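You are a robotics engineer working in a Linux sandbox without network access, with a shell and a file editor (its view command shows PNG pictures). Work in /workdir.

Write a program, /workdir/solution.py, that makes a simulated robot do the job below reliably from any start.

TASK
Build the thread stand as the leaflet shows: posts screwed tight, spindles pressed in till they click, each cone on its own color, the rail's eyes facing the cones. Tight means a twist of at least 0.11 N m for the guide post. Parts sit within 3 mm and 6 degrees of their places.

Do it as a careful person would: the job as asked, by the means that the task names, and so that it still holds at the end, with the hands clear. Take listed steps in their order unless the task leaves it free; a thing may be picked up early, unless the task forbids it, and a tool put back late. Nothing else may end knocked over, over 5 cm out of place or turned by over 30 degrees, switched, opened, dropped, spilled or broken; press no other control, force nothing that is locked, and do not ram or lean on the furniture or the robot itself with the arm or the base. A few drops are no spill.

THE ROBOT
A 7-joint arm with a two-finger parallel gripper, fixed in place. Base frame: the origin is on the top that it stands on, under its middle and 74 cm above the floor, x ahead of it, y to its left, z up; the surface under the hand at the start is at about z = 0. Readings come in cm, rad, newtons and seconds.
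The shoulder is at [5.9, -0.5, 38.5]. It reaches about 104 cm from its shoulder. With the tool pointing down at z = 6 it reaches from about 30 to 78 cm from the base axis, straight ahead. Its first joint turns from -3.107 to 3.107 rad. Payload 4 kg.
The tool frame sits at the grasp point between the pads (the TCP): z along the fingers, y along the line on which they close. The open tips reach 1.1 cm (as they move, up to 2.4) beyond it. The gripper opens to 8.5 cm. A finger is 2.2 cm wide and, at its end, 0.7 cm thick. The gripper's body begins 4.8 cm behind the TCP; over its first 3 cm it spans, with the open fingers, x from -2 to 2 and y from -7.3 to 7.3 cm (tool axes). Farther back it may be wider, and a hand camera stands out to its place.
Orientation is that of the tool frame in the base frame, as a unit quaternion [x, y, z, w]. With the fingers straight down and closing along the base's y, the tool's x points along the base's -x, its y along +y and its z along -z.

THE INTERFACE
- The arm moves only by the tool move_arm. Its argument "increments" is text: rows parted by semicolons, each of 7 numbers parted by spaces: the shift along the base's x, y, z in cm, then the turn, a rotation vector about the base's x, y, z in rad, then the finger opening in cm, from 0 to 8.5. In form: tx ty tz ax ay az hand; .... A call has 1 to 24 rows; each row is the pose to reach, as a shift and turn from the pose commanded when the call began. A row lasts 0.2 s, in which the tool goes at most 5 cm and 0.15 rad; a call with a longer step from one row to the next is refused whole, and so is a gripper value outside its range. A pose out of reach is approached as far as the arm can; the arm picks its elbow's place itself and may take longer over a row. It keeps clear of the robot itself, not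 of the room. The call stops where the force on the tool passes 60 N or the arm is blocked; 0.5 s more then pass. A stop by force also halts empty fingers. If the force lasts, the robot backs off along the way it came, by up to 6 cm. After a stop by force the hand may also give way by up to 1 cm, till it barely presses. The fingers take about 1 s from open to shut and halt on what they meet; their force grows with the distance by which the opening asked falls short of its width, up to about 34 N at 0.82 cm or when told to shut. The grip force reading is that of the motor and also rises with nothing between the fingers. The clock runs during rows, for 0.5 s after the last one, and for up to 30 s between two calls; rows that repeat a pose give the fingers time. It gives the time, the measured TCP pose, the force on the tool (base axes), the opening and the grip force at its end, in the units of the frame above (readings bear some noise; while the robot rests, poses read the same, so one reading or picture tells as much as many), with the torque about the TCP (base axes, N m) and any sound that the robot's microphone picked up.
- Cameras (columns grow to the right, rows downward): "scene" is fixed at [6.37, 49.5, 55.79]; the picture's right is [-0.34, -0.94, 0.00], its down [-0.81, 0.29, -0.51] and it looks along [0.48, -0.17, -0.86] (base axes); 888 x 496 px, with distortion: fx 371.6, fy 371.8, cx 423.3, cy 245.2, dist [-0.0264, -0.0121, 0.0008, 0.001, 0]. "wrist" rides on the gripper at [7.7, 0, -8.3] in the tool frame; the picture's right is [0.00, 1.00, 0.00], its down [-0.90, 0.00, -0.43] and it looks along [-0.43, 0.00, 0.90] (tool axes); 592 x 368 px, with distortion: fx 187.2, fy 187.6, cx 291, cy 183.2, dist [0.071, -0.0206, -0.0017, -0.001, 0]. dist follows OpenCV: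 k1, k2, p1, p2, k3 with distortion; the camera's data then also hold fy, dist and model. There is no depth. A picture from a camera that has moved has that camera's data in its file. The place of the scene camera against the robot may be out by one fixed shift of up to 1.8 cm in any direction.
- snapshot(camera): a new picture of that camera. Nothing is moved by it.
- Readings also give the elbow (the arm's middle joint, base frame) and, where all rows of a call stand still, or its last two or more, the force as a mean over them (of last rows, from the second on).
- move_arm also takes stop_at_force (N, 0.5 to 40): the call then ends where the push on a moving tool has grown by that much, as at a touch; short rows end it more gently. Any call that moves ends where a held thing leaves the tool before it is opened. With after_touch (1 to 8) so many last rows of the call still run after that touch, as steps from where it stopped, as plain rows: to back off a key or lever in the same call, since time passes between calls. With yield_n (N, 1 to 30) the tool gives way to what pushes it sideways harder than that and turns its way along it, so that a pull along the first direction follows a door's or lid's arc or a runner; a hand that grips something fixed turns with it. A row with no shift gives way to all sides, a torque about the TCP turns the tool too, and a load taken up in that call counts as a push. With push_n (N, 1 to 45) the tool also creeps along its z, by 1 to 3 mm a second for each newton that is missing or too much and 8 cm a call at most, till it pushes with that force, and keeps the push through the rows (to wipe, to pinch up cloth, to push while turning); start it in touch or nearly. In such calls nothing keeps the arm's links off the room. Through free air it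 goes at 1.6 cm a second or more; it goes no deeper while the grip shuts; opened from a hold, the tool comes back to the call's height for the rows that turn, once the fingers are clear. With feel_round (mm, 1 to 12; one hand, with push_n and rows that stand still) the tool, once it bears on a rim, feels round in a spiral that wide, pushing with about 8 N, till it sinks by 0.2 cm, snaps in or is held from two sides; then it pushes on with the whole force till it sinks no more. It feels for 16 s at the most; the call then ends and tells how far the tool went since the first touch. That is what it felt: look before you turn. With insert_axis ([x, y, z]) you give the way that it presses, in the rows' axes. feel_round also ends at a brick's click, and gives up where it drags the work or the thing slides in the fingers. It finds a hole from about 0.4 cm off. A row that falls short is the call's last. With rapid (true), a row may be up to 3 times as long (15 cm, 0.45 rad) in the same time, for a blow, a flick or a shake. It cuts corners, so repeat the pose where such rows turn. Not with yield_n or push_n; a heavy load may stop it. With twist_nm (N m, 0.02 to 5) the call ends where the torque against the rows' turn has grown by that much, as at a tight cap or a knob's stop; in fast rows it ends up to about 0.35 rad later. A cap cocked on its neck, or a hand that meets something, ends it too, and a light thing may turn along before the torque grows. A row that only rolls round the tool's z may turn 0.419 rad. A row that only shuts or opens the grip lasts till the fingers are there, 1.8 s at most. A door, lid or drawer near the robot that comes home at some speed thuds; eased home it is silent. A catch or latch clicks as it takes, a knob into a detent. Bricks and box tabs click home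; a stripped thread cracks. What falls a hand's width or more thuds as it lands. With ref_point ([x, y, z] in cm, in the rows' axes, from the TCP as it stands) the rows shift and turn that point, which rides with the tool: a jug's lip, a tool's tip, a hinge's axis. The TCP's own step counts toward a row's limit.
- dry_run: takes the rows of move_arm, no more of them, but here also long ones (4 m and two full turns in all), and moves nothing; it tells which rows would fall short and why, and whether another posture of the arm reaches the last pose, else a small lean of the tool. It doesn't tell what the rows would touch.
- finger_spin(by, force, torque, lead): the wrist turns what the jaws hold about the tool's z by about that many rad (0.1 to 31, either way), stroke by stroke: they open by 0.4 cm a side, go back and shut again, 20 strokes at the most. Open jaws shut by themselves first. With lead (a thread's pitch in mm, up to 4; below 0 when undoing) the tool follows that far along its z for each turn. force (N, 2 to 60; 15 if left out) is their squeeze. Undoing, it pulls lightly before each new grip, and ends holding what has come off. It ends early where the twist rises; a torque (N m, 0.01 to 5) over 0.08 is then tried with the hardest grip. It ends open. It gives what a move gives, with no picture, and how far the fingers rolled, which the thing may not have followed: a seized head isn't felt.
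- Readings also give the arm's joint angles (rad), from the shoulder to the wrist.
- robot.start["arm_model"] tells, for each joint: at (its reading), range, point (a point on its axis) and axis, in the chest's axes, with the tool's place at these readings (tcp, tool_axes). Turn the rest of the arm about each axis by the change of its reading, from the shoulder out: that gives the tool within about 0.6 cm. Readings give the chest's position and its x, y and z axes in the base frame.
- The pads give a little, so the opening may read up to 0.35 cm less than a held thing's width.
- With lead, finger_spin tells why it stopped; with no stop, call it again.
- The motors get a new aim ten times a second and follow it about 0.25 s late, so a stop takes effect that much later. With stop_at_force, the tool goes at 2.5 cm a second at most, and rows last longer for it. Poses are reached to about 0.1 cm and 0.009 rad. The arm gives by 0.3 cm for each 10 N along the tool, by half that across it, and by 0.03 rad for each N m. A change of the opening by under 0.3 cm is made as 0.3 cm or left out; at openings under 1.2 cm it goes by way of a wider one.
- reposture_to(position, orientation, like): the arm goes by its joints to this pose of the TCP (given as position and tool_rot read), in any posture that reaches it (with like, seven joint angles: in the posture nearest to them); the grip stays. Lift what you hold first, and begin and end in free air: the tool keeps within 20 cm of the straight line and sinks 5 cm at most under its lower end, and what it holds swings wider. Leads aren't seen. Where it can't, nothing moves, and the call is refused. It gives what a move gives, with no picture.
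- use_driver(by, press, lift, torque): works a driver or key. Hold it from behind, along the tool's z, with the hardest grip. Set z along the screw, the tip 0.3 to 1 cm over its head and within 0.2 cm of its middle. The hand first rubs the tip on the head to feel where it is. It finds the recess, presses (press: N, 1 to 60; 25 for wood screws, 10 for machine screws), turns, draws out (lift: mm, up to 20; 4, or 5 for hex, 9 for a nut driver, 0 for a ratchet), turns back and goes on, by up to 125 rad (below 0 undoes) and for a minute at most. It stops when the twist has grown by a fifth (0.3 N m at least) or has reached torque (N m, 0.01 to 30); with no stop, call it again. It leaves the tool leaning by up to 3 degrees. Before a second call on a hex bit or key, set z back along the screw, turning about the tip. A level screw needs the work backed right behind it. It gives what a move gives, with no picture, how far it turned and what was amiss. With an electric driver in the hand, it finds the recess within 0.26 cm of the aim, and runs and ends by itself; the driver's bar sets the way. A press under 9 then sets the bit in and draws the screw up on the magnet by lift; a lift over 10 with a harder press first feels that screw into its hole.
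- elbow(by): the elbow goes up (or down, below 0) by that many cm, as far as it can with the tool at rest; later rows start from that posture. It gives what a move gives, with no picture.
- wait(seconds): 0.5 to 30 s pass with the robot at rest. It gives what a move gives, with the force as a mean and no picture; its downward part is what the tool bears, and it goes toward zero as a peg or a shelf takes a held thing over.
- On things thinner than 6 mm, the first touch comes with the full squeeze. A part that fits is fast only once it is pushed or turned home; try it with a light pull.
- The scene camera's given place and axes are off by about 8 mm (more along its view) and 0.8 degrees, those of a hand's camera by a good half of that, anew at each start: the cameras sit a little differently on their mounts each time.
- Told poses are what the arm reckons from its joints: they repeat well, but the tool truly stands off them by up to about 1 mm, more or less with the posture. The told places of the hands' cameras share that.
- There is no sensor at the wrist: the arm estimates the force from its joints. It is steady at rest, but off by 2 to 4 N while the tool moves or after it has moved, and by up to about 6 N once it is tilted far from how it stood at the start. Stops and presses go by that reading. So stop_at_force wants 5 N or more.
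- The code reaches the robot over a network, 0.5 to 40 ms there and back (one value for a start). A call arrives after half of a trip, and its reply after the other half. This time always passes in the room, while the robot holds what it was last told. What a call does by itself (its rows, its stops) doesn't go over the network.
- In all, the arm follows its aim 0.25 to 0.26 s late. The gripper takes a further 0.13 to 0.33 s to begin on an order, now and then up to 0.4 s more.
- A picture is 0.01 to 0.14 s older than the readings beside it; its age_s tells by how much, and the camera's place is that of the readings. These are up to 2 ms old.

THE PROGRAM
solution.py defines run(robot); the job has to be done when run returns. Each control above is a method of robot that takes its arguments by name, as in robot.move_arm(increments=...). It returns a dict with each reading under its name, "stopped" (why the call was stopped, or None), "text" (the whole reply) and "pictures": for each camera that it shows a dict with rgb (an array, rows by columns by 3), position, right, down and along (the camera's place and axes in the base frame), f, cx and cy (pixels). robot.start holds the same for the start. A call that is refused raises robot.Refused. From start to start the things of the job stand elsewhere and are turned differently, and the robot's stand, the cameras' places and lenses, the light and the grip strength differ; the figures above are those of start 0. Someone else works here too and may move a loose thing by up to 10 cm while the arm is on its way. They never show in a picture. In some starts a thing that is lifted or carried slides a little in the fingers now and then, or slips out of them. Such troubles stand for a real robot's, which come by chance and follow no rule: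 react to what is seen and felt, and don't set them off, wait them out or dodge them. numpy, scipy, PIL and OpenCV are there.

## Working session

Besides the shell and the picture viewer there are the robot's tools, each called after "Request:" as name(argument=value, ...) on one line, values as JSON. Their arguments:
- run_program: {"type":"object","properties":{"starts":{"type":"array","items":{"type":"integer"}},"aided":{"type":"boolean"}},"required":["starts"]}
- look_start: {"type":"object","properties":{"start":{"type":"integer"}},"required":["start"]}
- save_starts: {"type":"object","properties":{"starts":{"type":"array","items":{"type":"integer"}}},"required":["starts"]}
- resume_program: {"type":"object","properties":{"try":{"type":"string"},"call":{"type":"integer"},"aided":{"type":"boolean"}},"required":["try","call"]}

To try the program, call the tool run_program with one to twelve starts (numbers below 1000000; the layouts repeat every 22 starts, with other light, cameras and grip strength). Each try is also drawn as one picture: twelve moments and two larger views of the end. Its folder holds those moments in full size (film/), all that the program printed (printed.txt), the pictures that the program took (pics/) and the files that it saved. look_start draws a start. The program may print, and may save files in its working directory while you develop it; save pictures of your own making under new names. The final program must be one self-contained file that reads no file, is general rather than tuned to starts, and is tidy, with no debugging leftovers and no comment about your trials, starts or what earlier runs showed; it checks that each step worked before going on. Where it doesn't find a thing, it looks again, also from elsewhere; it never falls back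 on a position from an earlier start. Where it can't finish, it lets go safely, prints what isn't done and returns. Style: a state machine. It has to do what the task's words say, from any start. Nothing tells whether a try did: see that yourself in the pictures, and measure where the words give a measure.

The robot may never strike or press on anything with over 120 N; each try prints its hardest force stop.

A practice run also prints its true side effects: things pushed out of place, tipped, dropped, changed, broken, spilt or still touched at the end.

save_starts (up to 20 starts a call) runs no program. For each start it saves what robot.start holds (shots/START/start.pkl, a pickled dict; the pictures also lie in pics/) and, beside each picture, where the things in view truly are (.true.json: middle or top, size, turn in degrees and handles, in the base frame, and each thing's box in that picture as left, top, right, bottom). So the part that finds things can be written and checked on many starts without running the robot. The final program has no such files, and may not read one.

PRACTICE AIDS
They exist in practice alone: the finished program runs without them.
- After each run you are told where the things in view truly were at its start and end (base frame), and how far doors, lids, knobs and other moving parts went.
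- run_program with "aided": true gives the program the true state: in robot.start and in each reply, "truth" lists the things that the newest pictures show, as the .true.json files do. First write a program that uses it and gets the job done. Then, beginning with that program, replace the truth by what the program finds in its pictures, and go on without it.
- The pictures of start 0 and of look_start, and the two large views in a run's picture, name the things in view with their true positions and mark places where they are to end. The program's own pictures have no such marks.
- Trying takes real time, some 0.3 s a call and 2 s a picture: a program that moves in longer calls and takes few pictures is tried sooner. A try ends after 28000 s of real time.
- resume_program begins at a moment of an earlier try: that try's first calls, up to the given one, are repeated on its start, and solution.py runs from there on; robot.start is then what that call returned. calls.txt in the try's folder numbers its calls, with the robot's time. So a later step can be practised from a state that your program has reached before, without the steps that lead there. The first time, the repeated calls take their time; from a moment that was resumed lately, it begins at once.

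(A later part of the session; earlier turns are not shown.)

View /workdir/v/a.png

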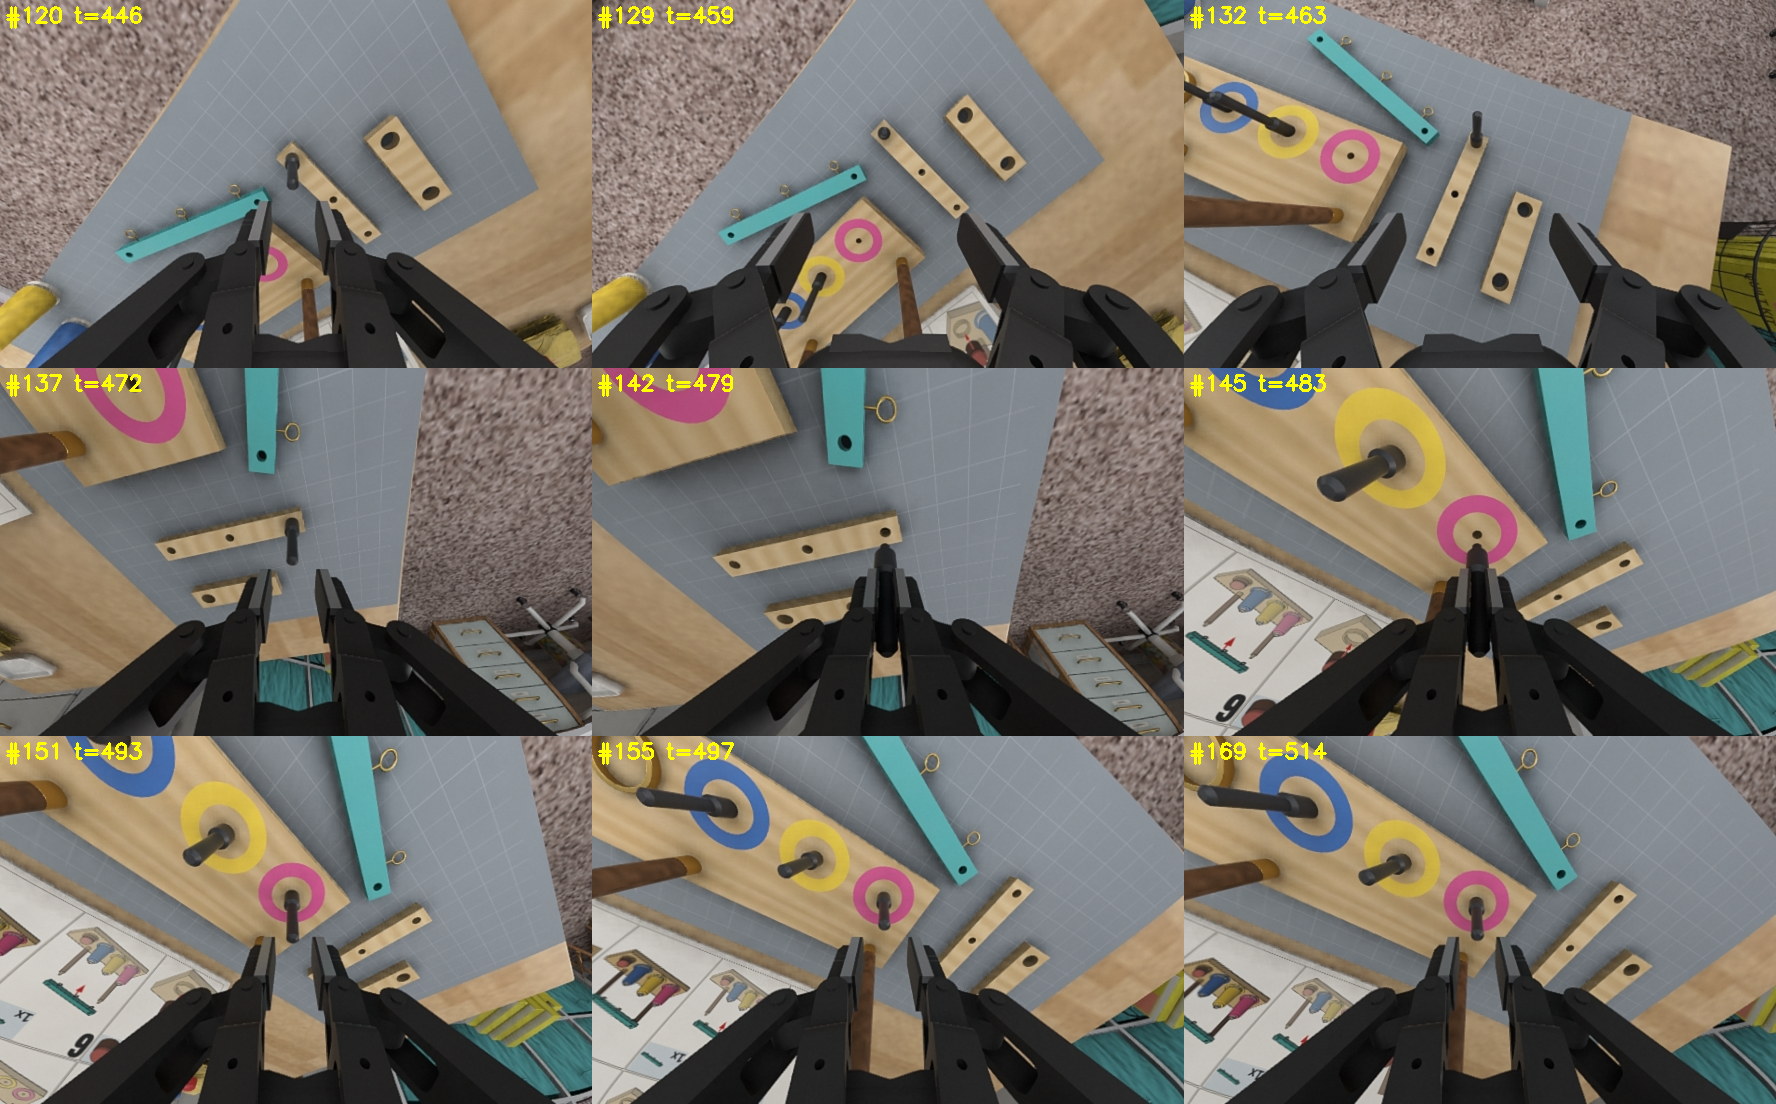

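```bash
cd /workdir && python3 -m py_compile solution.py && cmp solution.py runs/029_start9132/solution.py && cmp solution.py runs/028_start4416/solution.py && echo "tested version"; grep -n -E "^(import|from) " solution.py; grep -n -i -E "truth|pickle|open\(|imwrite|imread|np\.(load|save)|debug|TODO|sleep|DEV" solution.py; awk 'length>120' solution.py | wc -l; grep -n -E '#|"""' solution.py | grep -i -E "trial|earlier|practice|\bruns?\b|start [0-9]" ; grep -l slipped runs/028_*/printed.txt runs/029_*/printed.txt; grep -c "has slid" runs/028_*/printed.txt runs/029_*/printed.txt | grep -v ":0"
```

```text
tested version
5:import re
6:from itertools import islice
8:import cv2
9:import numpy as np
10:from scipy.ndimage import gaussian_filter1d, minimum_filter1d
11:from scipy.optimize import least_squares
12:from scipy.spatial.transform import Rotation
0
runs/029_start4421/printed.txt
runs/029_start4422/printed.txt
runs/029_start4417/printed.txt:1
runs/029_start4421/printed.txt:1
runs/029_start7717/printed.txt:2
```

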